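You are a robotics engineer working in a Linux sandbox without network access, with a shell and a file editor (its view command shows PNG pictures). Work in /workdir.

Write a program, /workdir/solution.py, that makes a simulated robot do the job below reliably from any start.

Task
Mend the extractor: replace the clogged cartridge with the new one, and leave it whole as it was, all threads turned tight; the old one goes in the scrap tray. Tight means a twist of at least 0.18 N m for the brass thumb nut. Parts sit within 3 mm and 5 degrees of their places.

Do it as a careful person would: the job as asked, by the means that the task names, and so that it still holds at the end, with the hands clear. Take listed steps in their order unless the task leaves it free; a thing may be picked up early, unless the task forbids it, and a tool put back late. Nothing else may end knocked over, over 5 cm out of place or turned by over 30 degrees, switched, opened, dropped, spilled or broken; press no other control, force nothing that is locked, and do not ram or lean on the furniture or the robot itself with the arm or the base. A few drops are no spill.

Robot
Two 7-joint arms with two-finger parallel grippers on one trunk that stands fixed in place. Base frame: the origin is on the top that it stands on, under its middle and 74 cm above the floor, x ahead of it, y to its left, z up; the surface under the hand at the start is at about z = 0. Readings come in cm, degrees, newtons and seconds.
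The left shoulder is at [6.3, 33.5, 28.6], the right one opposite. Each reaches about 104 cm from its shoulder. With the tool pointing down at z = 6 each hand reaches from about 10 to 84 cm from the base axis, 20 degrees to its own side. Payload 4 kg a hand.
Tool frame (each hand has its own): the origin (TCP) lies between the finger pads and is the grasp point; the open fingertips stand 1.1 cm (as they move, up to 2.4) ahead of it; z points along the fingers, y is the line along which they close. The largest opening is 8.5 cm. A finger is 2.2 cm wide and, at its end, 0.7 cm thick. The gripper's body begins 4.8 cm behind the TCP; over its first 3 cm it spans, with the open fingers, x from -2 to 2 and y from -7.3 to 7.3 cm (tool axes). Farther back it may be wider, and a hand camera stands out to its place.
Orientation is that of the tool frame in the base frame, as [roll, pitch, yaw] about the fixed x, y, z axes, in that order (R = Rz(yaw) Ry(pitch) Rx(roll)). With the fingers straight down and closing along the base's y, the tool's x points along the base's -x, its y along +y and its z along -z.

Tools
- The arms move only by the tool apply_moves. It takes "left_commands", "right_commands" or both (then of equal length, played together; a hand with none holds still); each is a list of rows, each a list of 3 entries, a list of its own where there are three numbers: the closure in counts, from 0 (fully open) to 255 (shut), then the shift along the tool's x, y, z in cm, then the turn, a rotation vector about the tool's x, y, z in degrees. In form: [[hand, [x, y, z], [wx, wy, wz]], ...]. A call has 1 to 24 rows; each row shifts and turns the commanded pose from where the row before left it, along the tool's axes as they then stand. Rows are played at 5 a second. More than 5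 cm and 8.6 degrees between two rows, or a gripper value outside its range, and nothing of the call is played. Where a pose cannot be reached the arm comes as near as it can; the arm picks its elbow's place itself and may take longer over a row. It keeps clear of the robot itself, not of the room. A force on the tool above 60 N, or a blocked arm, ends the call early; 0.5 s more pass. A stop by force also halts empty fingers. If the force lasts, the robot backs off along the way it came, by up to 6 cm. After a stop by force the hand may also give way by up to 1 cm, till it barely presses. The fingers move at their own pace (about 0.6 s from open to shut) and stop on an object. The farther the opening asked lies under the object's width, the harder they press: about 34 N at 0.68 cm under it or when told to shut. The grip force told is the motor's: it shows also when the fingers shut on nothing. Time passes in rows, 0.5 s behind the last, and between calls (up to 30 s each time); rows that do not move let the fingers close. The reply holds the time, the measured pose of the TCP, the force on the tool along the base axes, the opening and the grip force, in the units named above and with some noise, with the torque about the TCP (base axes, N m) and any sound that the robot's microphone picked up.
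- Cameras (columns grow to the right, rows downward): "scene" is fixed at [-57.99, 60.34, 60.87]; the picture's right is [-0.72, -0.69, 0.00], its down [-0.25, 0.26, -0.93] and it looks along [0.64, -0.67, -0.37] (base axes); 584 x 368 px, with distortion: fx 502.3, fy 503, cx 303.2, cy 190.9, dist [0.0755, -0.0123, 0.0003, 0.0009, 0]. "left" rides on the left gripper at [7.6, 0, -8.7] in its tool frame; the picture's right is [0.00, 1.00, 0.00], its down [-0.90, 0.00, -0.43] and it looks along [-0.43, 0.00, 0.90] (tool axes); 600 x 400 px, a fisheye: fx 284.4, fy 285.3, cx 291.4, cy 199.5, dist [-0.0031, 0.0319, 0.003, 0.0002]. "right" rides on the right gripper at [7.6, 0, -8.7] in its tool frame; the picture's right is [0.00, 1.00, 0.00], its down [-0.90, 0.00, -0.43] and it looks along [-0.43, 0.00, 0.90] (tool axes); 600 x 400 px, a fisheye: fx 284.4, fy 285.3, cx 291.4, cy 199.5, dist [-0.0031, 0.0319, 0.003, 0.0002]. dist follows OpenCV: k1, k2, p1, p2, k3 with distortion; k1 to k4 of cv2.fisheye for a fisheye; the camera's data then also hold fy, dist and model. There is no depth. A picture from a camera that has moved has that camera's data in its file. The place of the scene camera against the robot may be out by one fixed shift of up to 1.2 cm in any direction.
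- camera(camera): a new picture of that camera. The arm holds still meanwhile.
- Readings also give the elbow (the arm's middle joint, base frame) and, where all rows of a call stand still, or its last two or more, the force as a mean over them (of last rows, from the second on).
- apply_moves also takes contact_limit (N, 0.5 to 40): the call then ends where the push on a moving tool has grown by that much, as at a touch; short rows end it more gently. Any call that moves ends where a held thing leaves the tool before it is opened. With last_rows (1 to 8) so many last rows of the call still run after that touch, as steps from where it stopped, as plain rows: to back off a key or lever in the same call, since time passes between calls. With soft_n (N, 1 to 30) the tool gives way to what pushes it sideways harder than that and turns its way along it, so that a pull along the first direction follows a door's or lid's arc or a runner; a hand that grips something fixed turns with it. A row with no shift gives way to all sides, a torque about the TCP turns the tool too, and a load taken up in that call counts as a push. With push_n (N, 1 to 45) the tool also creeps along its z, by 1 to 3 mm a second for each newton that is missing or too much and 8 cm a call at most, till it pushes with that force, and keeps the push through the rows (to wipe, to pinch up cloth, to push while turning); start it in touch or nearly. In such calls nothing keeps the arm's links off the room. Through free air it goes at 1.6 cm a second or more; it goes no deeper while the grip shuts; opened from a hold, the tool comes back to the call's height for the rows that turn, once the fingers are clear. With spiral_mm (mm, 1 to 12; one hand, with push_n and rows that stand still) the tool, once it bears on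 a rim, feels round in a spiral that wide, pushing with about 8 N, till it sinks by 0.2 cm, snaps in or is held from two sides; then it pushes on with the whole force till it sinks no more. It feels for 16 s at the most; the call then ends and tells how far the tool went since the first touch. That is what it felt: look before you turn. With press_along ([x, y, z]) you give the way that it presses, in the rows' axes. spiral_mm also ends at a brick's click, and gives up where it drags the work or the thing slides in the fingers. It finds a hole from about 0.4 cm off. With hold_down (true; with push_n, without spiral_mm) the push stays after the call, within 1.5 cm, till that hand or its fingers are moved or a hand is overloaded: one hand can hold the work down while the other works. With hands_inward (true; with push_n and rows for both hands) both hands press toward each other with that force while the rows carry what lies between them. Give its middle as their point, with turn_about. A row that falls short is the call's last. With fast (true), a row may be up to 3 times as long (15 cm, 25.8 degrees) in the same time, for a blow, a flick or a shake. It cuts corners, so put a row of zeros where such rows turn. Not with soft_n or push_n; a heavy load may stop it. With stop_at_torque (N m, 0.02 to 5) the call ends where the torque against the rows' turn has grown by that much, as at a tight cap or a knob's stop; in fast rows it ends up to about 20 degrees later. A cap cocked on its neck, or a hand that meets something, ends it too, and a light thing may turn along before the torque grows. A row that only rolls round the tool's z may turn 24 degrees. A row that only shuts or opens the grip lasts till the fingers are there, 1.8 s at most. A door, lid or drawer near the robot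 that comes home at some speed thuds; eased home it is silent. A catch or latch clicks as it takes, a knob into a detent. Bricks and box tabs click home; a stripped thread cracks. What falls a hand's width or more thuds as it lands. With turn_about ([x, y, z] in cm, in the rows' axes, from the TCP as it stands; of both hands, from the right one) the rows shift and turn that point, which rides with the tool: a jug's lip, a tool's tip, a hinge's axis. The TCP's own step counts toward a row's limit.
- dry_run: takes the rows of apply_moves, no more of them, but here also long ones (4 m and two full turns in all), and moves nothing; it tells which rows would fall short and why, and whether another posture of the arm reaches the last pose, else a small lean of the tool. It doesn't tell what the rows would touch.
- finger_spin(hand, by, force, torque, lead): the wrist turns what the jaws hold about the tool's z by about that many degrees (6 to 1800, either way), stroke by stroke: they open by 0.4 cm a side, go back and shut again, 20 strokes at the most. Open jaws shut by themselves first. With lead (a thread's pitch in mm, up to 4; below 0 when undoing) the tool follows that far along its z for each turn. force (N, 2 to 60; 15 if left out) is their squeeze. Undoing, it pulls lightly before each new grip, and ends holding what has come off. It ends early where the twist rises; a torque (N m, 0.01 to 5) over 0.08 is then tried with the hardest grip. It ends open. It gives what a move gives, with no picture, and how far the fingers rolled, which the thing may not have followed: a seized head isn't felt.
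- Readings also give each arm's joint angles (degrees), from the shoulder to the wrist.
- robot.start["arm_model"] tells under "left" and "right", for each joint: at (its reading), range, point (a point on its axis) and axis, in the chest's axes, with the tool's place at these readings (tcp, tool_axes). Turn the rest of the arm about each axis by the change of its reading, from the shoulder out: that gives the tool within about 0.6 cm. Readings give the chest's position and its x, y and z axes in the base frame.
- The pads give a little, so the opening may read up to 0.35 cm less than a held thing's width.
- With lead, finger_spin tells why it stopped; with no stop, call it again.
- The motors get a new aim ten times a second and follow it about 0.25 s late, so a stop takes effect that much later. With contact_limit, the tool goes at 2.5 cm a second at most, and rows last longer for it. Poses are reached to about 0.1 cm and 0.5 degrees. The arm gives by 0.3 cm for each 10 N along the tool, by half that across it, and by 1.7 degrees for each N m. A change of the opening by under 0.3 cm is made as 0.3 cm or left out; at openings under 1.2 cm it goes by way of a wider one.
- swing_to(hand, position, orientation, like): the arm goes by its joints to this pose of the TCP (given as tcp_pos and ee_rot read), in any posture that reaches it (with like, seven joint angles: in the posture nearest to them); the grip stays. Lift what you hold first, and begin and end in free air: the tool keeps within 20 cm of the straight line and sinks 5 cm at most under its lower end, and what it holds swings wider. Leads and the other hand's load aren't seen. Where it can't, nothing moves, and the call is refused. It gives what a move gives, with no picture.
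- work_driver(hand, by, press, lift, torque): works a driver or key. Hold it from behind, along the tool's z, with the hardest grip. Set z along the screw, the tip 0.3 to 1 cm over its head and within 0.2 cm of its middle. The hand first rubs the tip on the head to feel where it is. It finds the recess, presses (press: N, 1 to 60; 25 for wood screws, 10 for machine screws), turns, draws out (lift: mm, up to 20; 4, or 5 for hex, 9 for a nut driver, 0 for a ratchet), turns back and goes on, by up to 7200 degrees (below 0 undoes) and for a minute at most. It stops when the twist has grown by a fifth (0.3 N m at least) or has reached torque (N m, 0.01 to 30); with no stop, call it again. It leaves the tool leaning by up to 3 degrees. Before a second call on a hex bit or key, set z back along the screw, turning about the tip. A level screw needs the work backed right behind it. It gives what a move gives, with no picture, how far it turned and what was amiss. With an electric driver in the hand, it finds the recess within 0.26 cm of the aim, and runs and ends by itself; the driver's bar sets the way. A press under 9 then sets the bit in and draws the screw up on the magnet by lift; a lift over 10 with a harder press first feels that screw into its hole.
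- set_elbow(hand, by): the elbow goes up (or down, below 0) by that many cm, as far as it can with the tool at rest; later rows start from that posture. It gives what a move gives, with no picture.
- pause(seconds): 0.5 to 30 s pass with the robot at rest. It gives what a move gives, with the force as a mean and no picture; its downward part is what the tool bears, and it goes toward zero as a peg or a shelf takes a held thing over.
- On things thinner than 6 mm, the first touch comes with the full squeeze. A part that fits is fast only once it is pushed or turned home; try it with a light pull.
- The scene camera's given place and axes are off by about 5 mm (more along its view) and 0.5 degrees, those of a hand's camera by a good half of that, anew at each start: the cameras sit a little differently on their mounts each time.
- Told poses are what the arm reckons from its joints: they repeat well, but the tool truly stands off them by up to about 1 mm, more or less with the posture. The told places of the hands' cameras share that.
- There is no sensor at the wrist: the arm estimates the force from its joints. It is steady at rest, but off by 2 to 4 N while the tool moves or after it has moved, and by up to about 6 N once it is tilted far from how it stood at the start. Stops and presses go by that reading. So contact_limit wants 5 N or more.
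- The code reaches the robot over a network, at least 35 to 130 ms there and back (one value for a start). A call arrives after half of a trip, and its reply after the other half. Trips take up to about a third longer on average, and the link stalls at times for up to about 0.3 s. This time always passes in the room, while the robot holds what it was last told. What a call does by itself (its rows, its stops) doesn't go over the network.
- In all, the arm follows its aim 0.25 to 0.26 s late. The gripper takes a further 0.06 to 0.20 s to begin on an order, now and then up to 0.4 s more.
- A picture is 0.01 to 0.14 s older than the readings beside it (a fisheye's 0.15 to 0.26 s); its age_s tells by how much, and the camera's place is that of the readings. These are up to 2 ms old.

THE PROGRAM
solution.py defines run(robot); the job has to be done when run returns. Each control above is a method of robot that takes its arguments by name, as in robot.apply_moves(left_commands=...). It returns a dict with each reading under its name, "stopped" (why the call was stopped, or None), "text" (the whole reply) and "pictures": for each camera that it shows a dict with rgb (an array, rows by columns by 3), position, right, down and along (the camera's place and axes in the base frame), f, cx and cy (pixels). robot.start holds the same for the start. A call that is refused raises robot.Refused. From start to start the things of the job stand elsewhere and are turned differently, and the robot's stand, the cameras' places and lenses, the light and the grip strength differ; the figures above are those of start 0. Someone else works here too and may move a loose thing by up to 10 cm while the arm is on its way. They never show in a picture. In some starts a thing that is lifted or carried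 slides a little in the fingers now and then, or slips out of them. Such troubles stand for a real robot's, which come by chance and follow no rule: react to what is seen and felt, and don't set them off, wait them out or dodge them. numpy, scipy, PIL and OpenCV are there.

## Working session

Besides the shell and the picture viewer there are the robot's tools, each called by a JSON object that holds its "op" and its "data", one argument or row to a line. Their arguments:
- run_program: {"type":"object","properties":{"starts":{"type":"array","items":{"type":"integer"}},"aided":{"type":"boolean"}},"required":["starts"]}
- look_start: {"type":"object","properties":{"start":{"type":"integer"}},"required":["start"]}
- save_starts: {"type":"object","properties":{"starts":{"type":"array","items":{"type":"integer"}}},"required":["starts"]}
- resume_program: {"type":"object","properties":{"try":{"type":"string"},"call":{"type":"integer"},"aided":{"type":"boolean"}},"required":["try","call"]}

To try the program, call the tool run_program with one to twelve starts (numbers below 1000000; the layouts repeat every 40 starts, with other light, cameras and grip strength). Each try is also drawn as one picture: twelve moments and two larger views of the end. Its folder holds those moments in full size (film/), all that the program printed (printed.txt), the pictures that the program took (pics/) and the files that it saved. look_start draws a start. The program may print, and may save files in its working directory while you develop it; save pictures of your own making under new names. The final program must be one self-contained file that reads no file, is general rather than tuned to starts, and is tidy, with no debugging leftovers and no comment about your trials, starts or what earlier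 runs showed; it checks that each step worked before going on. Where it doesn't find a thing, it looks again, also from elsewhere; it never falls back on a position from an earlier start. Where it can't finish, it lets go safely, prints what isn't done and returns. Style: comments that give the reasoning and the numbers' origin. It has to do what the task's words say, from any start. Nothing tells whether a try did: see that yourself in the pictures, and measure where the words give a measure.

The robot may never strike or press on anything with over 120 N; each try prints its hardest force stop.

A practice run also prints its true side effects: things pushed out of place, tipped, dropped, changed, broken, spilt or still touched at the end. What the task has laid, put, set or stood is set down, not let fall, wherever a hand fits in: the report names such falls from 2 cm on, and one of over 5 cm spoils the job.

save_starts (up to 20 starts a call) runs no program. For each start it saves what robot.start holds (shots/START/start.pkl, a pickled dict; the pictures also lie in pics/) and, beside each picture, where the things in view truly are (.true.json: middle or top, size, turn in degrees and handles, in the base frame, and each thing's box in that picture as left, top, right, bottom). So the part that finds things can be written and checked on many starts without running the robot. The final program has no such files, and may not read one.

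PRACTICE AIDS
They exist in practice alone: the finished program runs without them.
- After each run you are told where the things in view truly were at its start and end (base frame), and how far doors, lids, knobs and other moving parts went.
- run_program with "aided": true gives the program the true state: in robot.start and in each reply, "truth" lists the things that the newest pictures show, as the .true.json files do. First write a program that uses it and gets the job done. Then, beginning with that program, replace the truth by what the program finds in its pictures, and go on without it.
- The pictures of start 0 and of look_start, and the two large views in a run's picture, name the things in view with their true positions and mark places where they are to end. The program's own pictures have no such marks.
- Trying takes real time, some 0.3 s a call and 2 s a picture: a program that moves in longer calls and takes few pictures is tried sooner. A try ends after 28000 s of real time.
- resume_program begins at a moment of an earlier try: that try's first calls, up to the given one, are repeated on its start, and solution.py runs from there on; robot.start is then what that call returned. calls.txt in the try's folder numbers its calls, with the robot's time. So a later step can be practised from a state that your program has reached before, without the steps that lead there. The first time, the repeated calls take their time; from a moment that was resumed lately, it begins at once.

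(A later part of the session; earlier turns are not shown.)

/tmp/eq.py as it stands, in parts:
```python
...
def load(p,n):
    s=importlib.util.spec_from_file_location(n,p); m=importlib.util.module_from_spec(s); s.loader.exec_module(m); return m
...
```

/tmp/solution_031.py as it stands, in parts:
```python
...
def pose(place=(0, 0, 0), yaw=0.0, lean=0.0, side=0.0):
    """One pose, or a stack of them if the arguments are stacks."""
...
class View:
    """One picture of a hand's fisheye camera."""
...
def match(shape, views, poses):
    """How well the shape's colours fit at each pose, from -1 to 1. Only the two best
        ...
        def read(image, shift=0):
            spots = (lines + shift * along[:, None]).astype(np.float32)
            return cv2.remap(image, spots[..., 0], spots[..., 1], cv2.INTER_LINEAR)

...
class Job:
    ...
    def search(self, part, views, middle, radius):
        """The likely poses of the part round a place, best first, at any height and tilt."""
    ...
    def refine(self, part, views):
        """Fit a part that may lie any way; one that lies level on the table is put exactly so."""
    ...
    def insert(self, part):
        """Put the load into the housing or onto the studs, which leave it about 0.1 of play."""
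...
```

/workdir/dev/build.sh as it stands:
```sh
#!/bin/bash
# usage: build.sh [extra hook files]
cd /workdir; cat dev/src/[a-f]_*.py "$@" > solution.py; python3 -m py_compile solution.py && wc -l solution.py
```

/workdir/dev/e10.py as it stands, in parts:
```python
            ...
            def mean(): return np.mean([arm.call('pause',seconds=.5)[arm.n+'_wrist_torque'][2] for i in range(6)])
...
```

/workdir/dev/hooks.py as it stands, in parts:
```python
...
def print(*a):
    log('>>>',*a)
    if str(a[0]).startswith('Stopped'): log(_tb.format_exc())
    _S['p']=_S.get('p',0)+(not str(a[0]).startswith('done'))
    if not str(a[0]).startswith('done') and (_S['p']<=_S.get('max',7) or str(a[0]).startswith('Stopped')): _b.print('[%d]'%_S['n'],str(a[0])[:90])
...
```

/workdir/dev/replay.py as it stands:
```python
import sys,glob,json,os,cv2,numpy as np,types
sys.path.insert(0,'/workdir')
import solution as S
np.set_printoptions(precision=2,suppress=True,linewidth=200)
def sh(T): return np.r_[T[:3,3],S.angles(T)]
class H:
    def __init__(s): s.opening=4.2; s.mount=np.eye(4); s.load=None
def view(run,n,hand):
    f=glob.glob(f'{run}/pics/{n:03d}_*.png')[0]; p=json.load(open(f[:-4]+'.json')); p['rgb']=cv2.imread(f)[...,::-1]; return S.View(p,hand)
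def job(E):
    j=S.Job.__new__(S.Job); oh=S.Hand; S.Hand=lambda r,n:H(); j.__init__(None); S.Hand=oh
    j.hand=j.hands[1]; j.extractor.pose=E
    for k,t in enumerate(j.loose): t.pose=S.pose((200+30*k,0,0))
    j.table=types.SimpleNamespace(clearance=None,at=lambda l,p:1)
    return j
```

View /tmp/end.png

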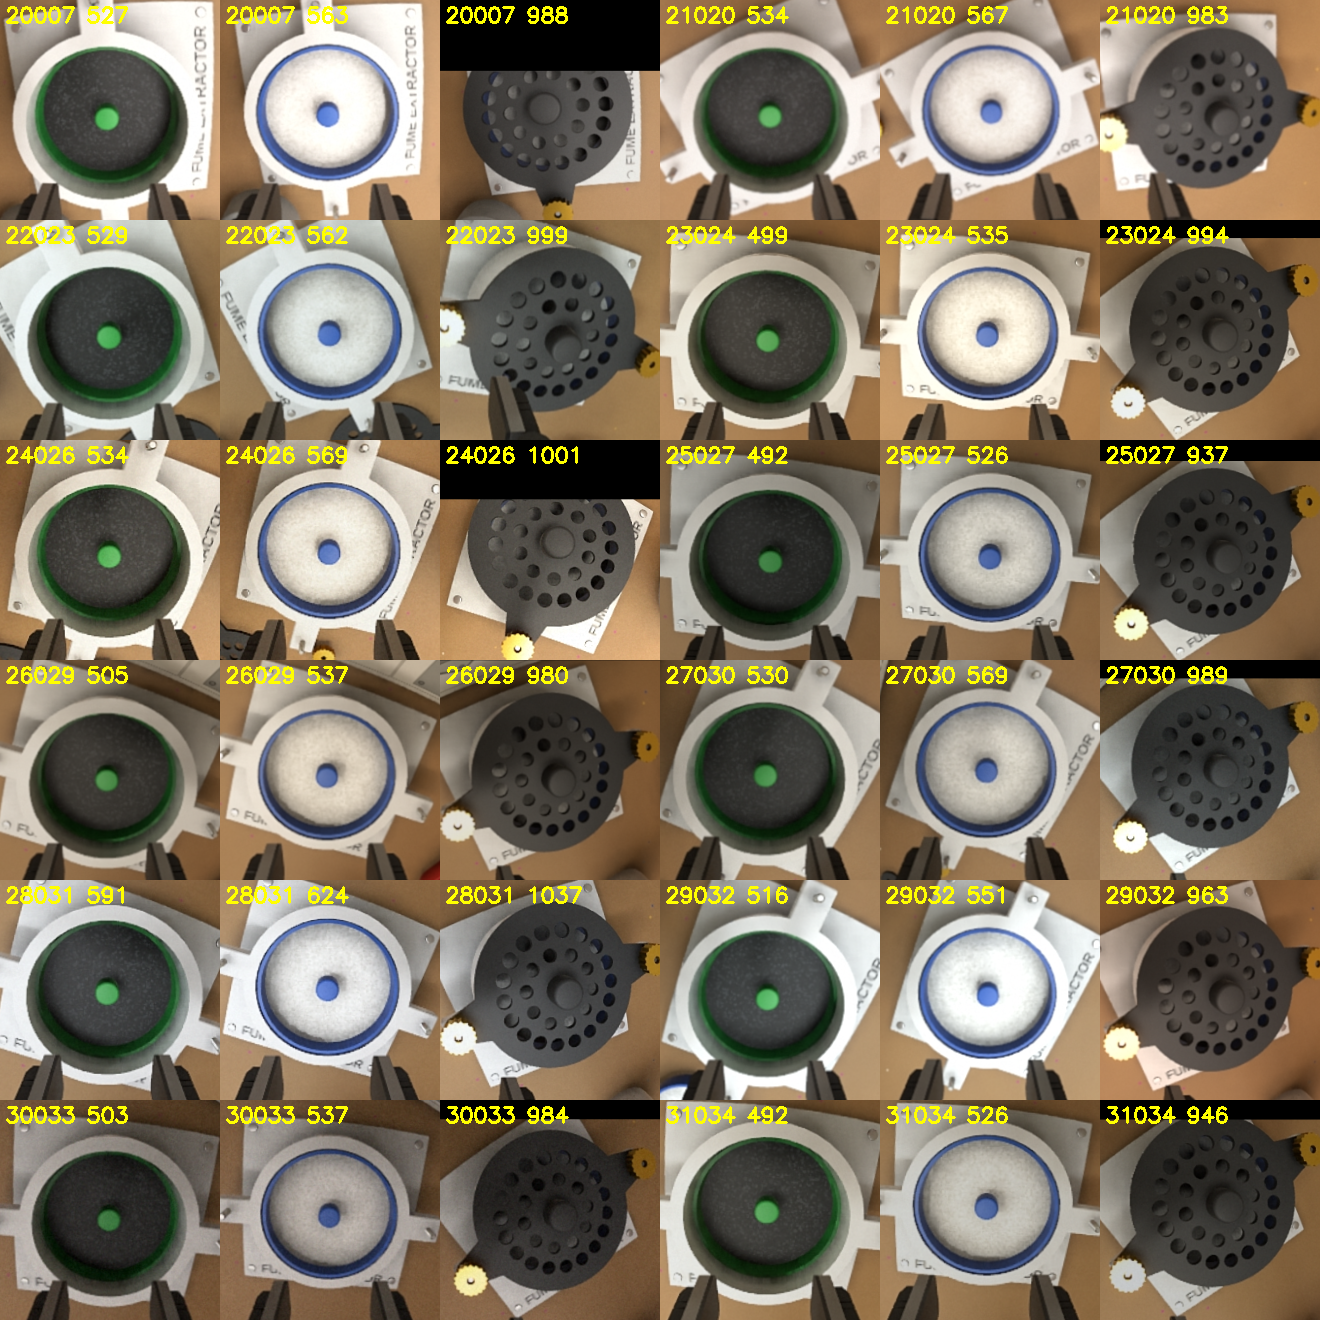

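```bash
cd /workdir && cat > /tmp/r6.py <<'EOF'
import sys,re,pickle,time,importlib.util; sys.path.insert(0,'/workdir/dev')
from replay import *
from multiprocessing import Pool
sp=importlib.util.spec_from_file_location('o','/tmp/solution_031.py'); O=importlib.util.module_from_spec(sp); sp.loader.exec_module(O)
def one(run):
    V={v['n']:v for v in pickle.load(open(run+'/views.pkl','rb'))}
    files=[n for n in sorted(int(os.path.basename(f).split('_')[0]) for f in glob.glob(run+'/pics/*.png')) if n]; num=dict(zip(sorted(V),files))
    L=open(run+'/log.txt').read().split('\n'); last=None; sc=[]; tray=[]
    for l in L:
        m=re.match(r'  (\d+) LOOK',l)
        if m: last=int(m[1])
        m=re.match(r'   = confirm (old cartridge|scrap tray) \[(.*?)\] True',l)
        if not m: continue
        r=V[last]; j=job(r['poses']['extractor']); j.hand.mount=r['mount']; j.hand.opening=r['opening']; x=np.array(m[2].split(),float); T=S.pose(x[:3],*x[3:])
        v=view(run,num[last],j.hand)
        if m[1]=='old cartridge':
            f=glob.glob(f'{run}/pics/{num[last]:03d}_*.png')[0]; p=json.load(open(f[:-4]+'.json')); p['rgb']=cv2.imread(f)[...,::-1]
            sc.append((O.match(O.OLD_CARTRIDGE,[O.View(p,j.hand)],T[None])[0],S.match(S.OLD_CARTRIDGE,[v],T[None])[0]))
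        else:
            for t in j.loose: t.pose=r['poses'][t.name]
            P=j.search(j.tray,[v],T[:3,3]+(2,2,0),6); ok=bool(P) and j.refine(j.tray,[v],P); tray.append((ok,np.linalg.norm((j.tray.pose-T)[:3,3])))
    return sc,tray
if __name__=='__main__':
    R=Pool(2).map(one,sorted(glob.glob('runs/02[89]_start*')),1)
    sc=np.array(sum((r[0] for r in R),[])); t=np.array(sum((r[1] for r in R),[]),float)
    print(len(sc),'old',np.sort(sc[:,0])[:8],'new',np.sort(sc[:,1])[:8],sc.mean(0)); print('tray',len(t),t[:,0].mean(),np.sort(t[:,1])[-8:])
EOF
OMP_NUM_THREADS=1 OPENBLAS_NUM_THREADS=1 timeout 570 python3 /tmp/r6.py 2>&1 | tail -12
```

```text
95 old [-0.   -0.    0.4   0.46  0.47  0.48  0.49  0.49] new [-0.   -0.    0.64  0.66  0.66  0.68  0.68  0.71] [0.76 0.85]
tray 35 1.0 [0.01 0.01 0.01 0.01 0.01 0.01 0.01 0.04]
```

```bash
cd /workdir && cp solution.py /tmp/solution_clean_032.py && cp -r dev/src /tmp/src_032 && cat dev/drops.py && bash dev/build.sh dev/hooks.py dev/drops.py
```

```text
# ---- dev drop tests
_D={'rng':None,'left':{}}
_follow=Hand.follow
def _f(self,path,step,**o):
    if _D['rng'] is None: _D['rng']=np.random.default_rng(int(abs(sum(self.robot.start['left_tcp_pos']))*1000)+DROP_SEED)
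    rng=_D['rng']; part=self.load
    if part is not None and _sys._getframe(1).f_code.co_name=='travel' and np.linalg.norm(path[-1,:2]-path[0,:2])>3 and part.sure:
        key=(part.name,_S['job'].goal_now)
        n=_D['left'].setdefault(key,DROP_NUT if part.shape is NUT else DROP_DISH)
        if n>0:
            _D['left'][key]-=1
            u=rng.uniform(0.05,0.95)*(len(path)-1); k=int(u); cut=np.vstack([path[:k+1],path[k]+(u-k)*(path[k+1]-path[k])])
            self.trace(cut,step); log('# DROP',part.name,_sh(self.frame@self.grasp))
            self.load=None; self.grip(READY); self.play(np.zeros((3,6))); self.load=part; self.grip(SHUT)
            log('# DROP: still held?'); raise Mishap('dev drop held')
    return _follow(self,path,step,**o)
Hand.follow=_f
_bring=Job.bring
def _bb(self,part,goal): self.goal_now=goal; return _bring(self,part,goal)
Job.bring=_bb
DROP_NUT,DROP_DISH,DROP_SEED=2,0,1
_S['max']=0
1929 solution.py
```

```bash
cd /workdir && sed -i 's/^DROP_NUT,DROP_DISH,DROP_SEED=.*/DROP_NUT,DROP_DISH,DROP_SEED=1,1,7/' dev/drops.py && bash dev/build.sh dev/hooks.py dev/drops.py
```

```text
1929 solution.py
```

{"op": "run_program", "data": {
  "starts": [13,24,8,7,22,35],
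  "aided": true
}}

```text
start 13: the program ran to its end; ended at 3128 s after 2000 calls; force stops 0; side effects: none; picture: runs/032_start13/film.png
truly, at the start (base frame, cm): new cartridge middle [26.1, 8.9, 1.5], turned 115.0 degrees; blue prefilter middle [35.0, -30.0, 4.5], turned -90.0 degrees; black grille middle [35.0, -30.0, 6.9], turned -90.0 degrees; brass thumb nut middle [35.0, -20.8, 7.0], turned -90.0 degrees; brass thumb nut middle [35.0, -39.2, 7.0], turned -90.0 degrees; scrap tray top [30.9, -56.9, 0.4], turned -51.0 degrees; red paint jar middle [55.0, 6.0, 5.1], turned -74.0 degrees; scrap tray middle [30.9, -56.9, 1.5], turned -51.0 degrees; leaflet middle [65.6, -29.8, 13.3], turned -85.0 degrees; orange paint jar middle [73.0, 3.0, 5.1], turned -110.0 degrees; blue paint jar middle [73.0, -61.0, 5.1], turned -106.0 degrees
truly, at the end (base frame, cm): blue prefilter middle [35.2, -30.1, 4.5], turned -111.0 degrees; black grille middle [35.0, -30.0, 6.9], turned -90.0 degrees; brass thumb nut middle [35.0, -20.8, 6.9], turned 108.0 degrees; brass thumb nut middle [35.0, -39.2, 6.9], turned -104.0 degrees; clogged cartridge middle [30.9, -56.9, 1.9], turned 139.0 degrees; scrap tray top [30.9, -56.9, 0.4], turned -51.0 degrees; blue paint jar middle [29.0, 32.0, 5.1], turned -102.0 degrees; purple paint jar middle [45.0, 31.0, 5.1], turned -100.0 degrees; scrap tray middle [30.9, -56.9, 1.5], turned -51.0 degrees; leaflet middle [65.6, -29.8, 13.3], turned -85.0 degrees
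cpu 211

start 24: the program ran to its end; ended at 2703 s after 1755 calls; force stops 0; side effects: none; picture: runs/032_start24/film.png
truly, at the start (base frame, cm): new cartridge middle [21.5, 2.4, 1.5], turned 141.0 degrees; blue prefilter middle [35.0, -30.0, 4.5], turned -90.0 degrees; black grille middle [35.0, -30.0, 6.9], turned -90.0 degrees; brass thumb nut middle [35.0, -20.8, 7.0], turned -90.0 degrees; brass thumb nut middle [35.0, -39.2, 7.0], turned -90.0 degrees; scrap tray top [22.3, -64.2, 0.4], turned -57.0 degrees; red paint jar middle [55.0, 6.0, 5.1], turned -74.0 degrees; orange paint jar middle [73.0, 3.0, 5.1], turned -110.0 degrees; leaflet middle [60.9, -29.1, 13.3], turned -82.0 degrees; scrap tray middle [22.3, -64.2, 1.5], turned -57.0 degrees; dried pour middle [68.0, 25.0, 0.9], turned -95.0 degrees; purple paint jar middle [45.0, 31.0, 5.1], turned -100.0 degrees; blue paint jar middle [73.0, -61.0, 5.1], turned -106.0 degrees
truly, at the end (base frame, cm): new cartridge middle [34.9, -30.0, 1.9], turned 81.0 degrees; blue prefilter middle [35.0, -30.0, 4.5], turned -107.0 degrees; black grille middle [35.0, -30.0, 6.9], turned -90.0 degrees; brass thumb nut middle [35.0, -20.8, 6.9], turned 5.0 degrees; brass thumb nut middle [35.0, -39.2, 6.9], turned 143.0 degrees; clogged cartridge middle [22.2, -64.1, 1.9], turned -71.0 degrees; scrap tray top [22.3, -64.2, 0.4], turned -57.0 degrees; blue paint jar middle [29.0, 32.0, 5.1], turned -102.0 degrees; purple paint jar middle [45.0, 31.0, 5.1], turned -100.0 degrees; leaflet middle [60.9, -29.1, 13.3], turned -82.0 degrees
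cpu 183

start 8: the program ran to its end; ended at 2414 s after 1531 calls; force stops 0; side effects: none; picture: runs/032_start8/film.png
truly, at the start (base frame, cm): new cartridge middle [21.2, 20.7, 1.5], turned 33.0 degrees; blue prefilter middle [30.0, -25.0, 4.5], turned -90.0 degrees; black grille middle [30.0, -25.0, 6.9], turned -90.0 degrees; brass thumb nut middle [30.0, -15.8, 7.0], turned -90.0 degrees; brass thumb nut middle [30.0, -34.2, 7.0], turned -90.0 degrees; scrap tray top [20.2, -55.7, 0.4], turned -122.0 degrees; leaflet middle [50.8, -17.2, 13.3], turned -89.0 degrees; red paint jar middle [50.0, 11.0, 5.1], turned -74.0 degrees; scrap tray middle [20.2, -55.7, 1.5], turned -122.0 degrees; blue paint jar middle [68.0, -56.0, 5.1], turned -106.0 degrees; orange paint jar middle [68.0, 8.0, 5.1], turned -110.0 degrees
truly, at the end (base frame, cm): blue prefilter middle [29.9, -25.1, 4.5], turned -108.0 degrees; black grille middle [30.0, -25.0, 6.9], turned -90.0 degrees; brass thumb nut middle [30.0, -15.8, 6.9], turned -28.0 degrees; brass thumb nut middle [30.0, -34.2, 6.9], turned -92.0 degrees; clogged cartridge middle [21.1, -53.8, 1.9], turned -163.0 degrees; scrap tray top [20.2, -55.7, 0.4], turned -122.0 degrees; purple paint jar middle [40.0, 36.0, 5.1], turned -100.0 degrees; blue paint jar middle [24.0, 37.0, 5.1], turned -102.0 degrees; leaflet middle [50.8, -17.2, 13.3], turned -89.0 degrees; red paint jar middle [50.0, 11.0, 5.1], turned -74.0 degrees; scrap tray middle [20.2, -55.7, 1.5], turned -122.0 degrees
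cpu 140

start 7: the program ran to its end; ended at 2581 s after 1633 calls; force stops 0; side effects: none; picture: runs/032_start7/film.png
truly, at the start (base frame, cm): new cartridge middle [33.8, -6.8, 1.5], turned -3.0 degrees; blue prefilter middle [10.0, 15.0, 4.5], turned 90.0 degrees; black grille middle [10.0, 15.0, 6.9], turned 90.0 degrees; brass thumb nut middle [10.0, 5.8, 7.0], turned 90.0 degrees; brass thumb nut middle [10.0, 24.2, 7.0], turned 90.0 degrees; scrap tray top [16.5, 56.4, 0.4], turned 99.0 degrees; yellow paint jar middle [17.0, 77.0, 5.1], turned 95.0 degrees; scrap tray middle [16.5, 56.4, 1.5], turned 99.0 degrees
truly, at the end (base frame, cm): blue prefilter middle [10.0, 15.0, 4.5], turned 84.0 degrees; black grille middle [10.0, 15.1, 6.9], turned 90.0 degrees; brass thumb nut middle [10.0, 5.8, 6.9], turned 68.0 degrees; brass thumb nut middle [10.0, 24.2, 6.9], turned 74.0 degrees; clogged cartridge middle [16.6, 56.4, 1.9], turned -125.0 degrees; scrap tray top [16.5, 56.4, 0.4], turned 99.0 degrees; blue paint jar middle [16.0, -47.0, 5.1], turned 78.0 degrees; scrap tray middle [16.5, 56.4, 1.5], turned 99.0 degrees
cpu 168

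start 22: the program ran to its end; ended at 2208 s after 1403 calls; force stops 0; side effects: none; picture: runs/032_start22/film.png
truly, at the start (base frame, cm): new cartridge middle [26.0, 30.7, 1.5], turned -22.0 degrees; blue prefilter middle [25.0, 5.0, 4.5], turned -90.0 degrees; black grille middle [25.0, 5.0, 6.9], turned -90.0 degrees; brass thumb nut middle [25.0, 14.2, 7.0], turned -90.0 degrees; brass thumb nut middle [25.0, -4.2, 7.0], turned -90.0 degrees; scrap tray top [21.1, -27.5, 0.4], turned -89.0 degrees; leaflet middle [53.6, 8.0, 13.3], turned -106.0 degrees; red paint jar middle [45.0, 41.0, 5.1], turned -74.0 degrees; blue paint jar middle [63.0, -26.0, 5.1], turned -106.0 degrees; orange paint jar middle [63.0, 38.0, 5.1], turned -110.0 degrees; scrap tray middle [21.1, -27.5, 1.5], turned -89.0 degrees
truly, at the end (base frame, cm): black grille middle [25.0, 5.1, 6.9], turned -90.0 degrees; brass thumb nut middle [25.0, 14.2, 6.9], turned -48.0 degrees; brass thumb nut middle [25.0, -4.2, 6.9], turned -12.0 degrees; clogged cartridge middle [21.1, -27.8, 1.9], turned -84.0 degrees; scrap tray top [21.1, -27.8, 0.4], turned -90.0 degrees; yellow paint jar middle [18.0, -57.0, 5.1], turned -85.0 degrees; green paint jar middle [33.0, -55.0, 5.1], turned -79.0 degrees; red paint jar middle [45.0, 41.0, 5.1], turned -74.0 degrees; leaflet middle [53.6, 8.0, 13.3], turned -106.0 degrees; scrap tray middle [21.1, -27.8, 1.5], turned -90.0 degrees; orange paint jar middle [63.0, 38.0, 5.1], turned -110.0 degrees; purple paint jar middle [35.0, 66.0, 5.1], turned -100.0 degrees
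cpu 127

start 35: the program ran to its end; ended at 2658 s after 1634 calls; force stops 0; side effects: none; picture: runs/032_start35/film.png
truly, at the start (base frame, cm): new cartridge middle [21.8, 32.8, 1.5], turned -100.0 degrees; blue prefilter middle [25.0, 5.0, 4.5], turned -90.0 degrees; black grille middle [25.0, 5.0, 6.9], turned -90.0 degrees; brass thumb nut middle [25.0, 14.2, 7.0], turned -90.0 degrees; brass thumb nut middle [25.0, -4.2, 7.0], turned -90.0 degrees; scrap tray top [29.4, -38.2, 0.4], turned -81.0 degrees; leaflet middle [48.0, 3.0, 13.3], turned -89.0 degrees; red paint jar middle [45.0, 41.0, 5.1], turned -74.0 degrees; blue paint jar middle [63.0, -26.0, 5.1], turned -106.0 degrees; orange paint jar middle [63.0, 38.0, 5.1], turned -110.0 degrees; scrap tray middle [29.4, -38.2, 1.5], turned -81.0 degrees
truly, at the end (base frame, cm): blue prefilter middle [25.1, 5.1, 4.5], turned -78.0 degrees; black grille middle [25.0, 5.1, 6.9], turned -90.0 degrees; brass thumb nut middle [25.0, 14.2, 6.9], turned 42.0 degrees; brass thumb nut middle [25.0, -4.2, 6.9], turned 23.0 degrees; clogged cartridge middle [29.5, -38.2, 1.9], turned -107.0 degrees; scrap tray top [29.4, -38.2, 0.4], turned -81.0 degrees; red paint jar middle [45.0, 41.0, 5.1], turned -74.0 degrees; scrap tray middle [29.4, -38.2, 1.5], turned -81.0 degrees; green paint jar middle [33.0, -55.0, 5.1], turned -79.0 degrees; yellow paint jar middle [18.0, -57.0, 5.1], turned -85.0 degrees; leaflet middle [48.0, 3.0, 13.3], turned -89.0 degrees; dried pour middle [54.0, -47.0, 0.9], turned -93.0 degrees; orange paint jar middle [63.0, 38.0, 5.1], turned -110.0 degrees; blue paint jar middle [63.0, -26.0, 5.1], turned -106.0 degrees; purple paint jar middle [35.0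, 66.0, 5.1], turned -100.0 degrees
cpu 155
```

```bash
cd /workdir && bash dev/build.sh && cmp solution.py /tmp/solution_clean_032.py && for d in runs/032_start*; do echo "$d drops $(grep -c '# DROP [a-z]' $d/log.txt) done $(grep -c '>>> done' $d/log.txt) stopped $(grep -c '>>> Stopped' $d/log.txt) twists: $(grep '= twist' $d/log.txt | awk '$3>0{printf "%.2f ",$3}') sounds: $(grep -o -i 'crack[a-z]*' $d/log.txt | wc -l)"; done; cat runs/032_start*/log.txt | grep '>>>' | grep -v 'done:\|searching\|bears a\|slipped' | cut -c1-100 | sort | uniq -c | sort -rn
```

```text
1830 solution.py
runs/032_start13 drops 10 done 12 stopped 0 twists: 0.59 0.52  sounds: 0
runs/032_start22 drops 10 done 12 stopped 0 twists: 0.35 0.57  sounds: 0
runs/032_start24 drops 10 done 12 stopped 0 twists: 0.40 0.22 0.53  sounds: 0
runs/032_start35 drops 10 done 12 stopped 0 twists: 0.52 0.55  sounds: 0
runs/032_start7 drops 10 done 12 stopped 0 twists: 0.42 0.38  sounds: 0
runs/032_start8 drops 9 done 12 stopped 0 twists: 0.37 0.23 0.47  sounds: 0
      2 >>> the left arm was held up: it fell short of a pose
      1 >>> the right arm was held up: it fell short of a pose
      1 >>> the new cartridge is no longer where it was
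      1 >>> the grille is no longer where it was
      1 >>> the fingers met something above the second nut
      1 >>> dev drop held
```

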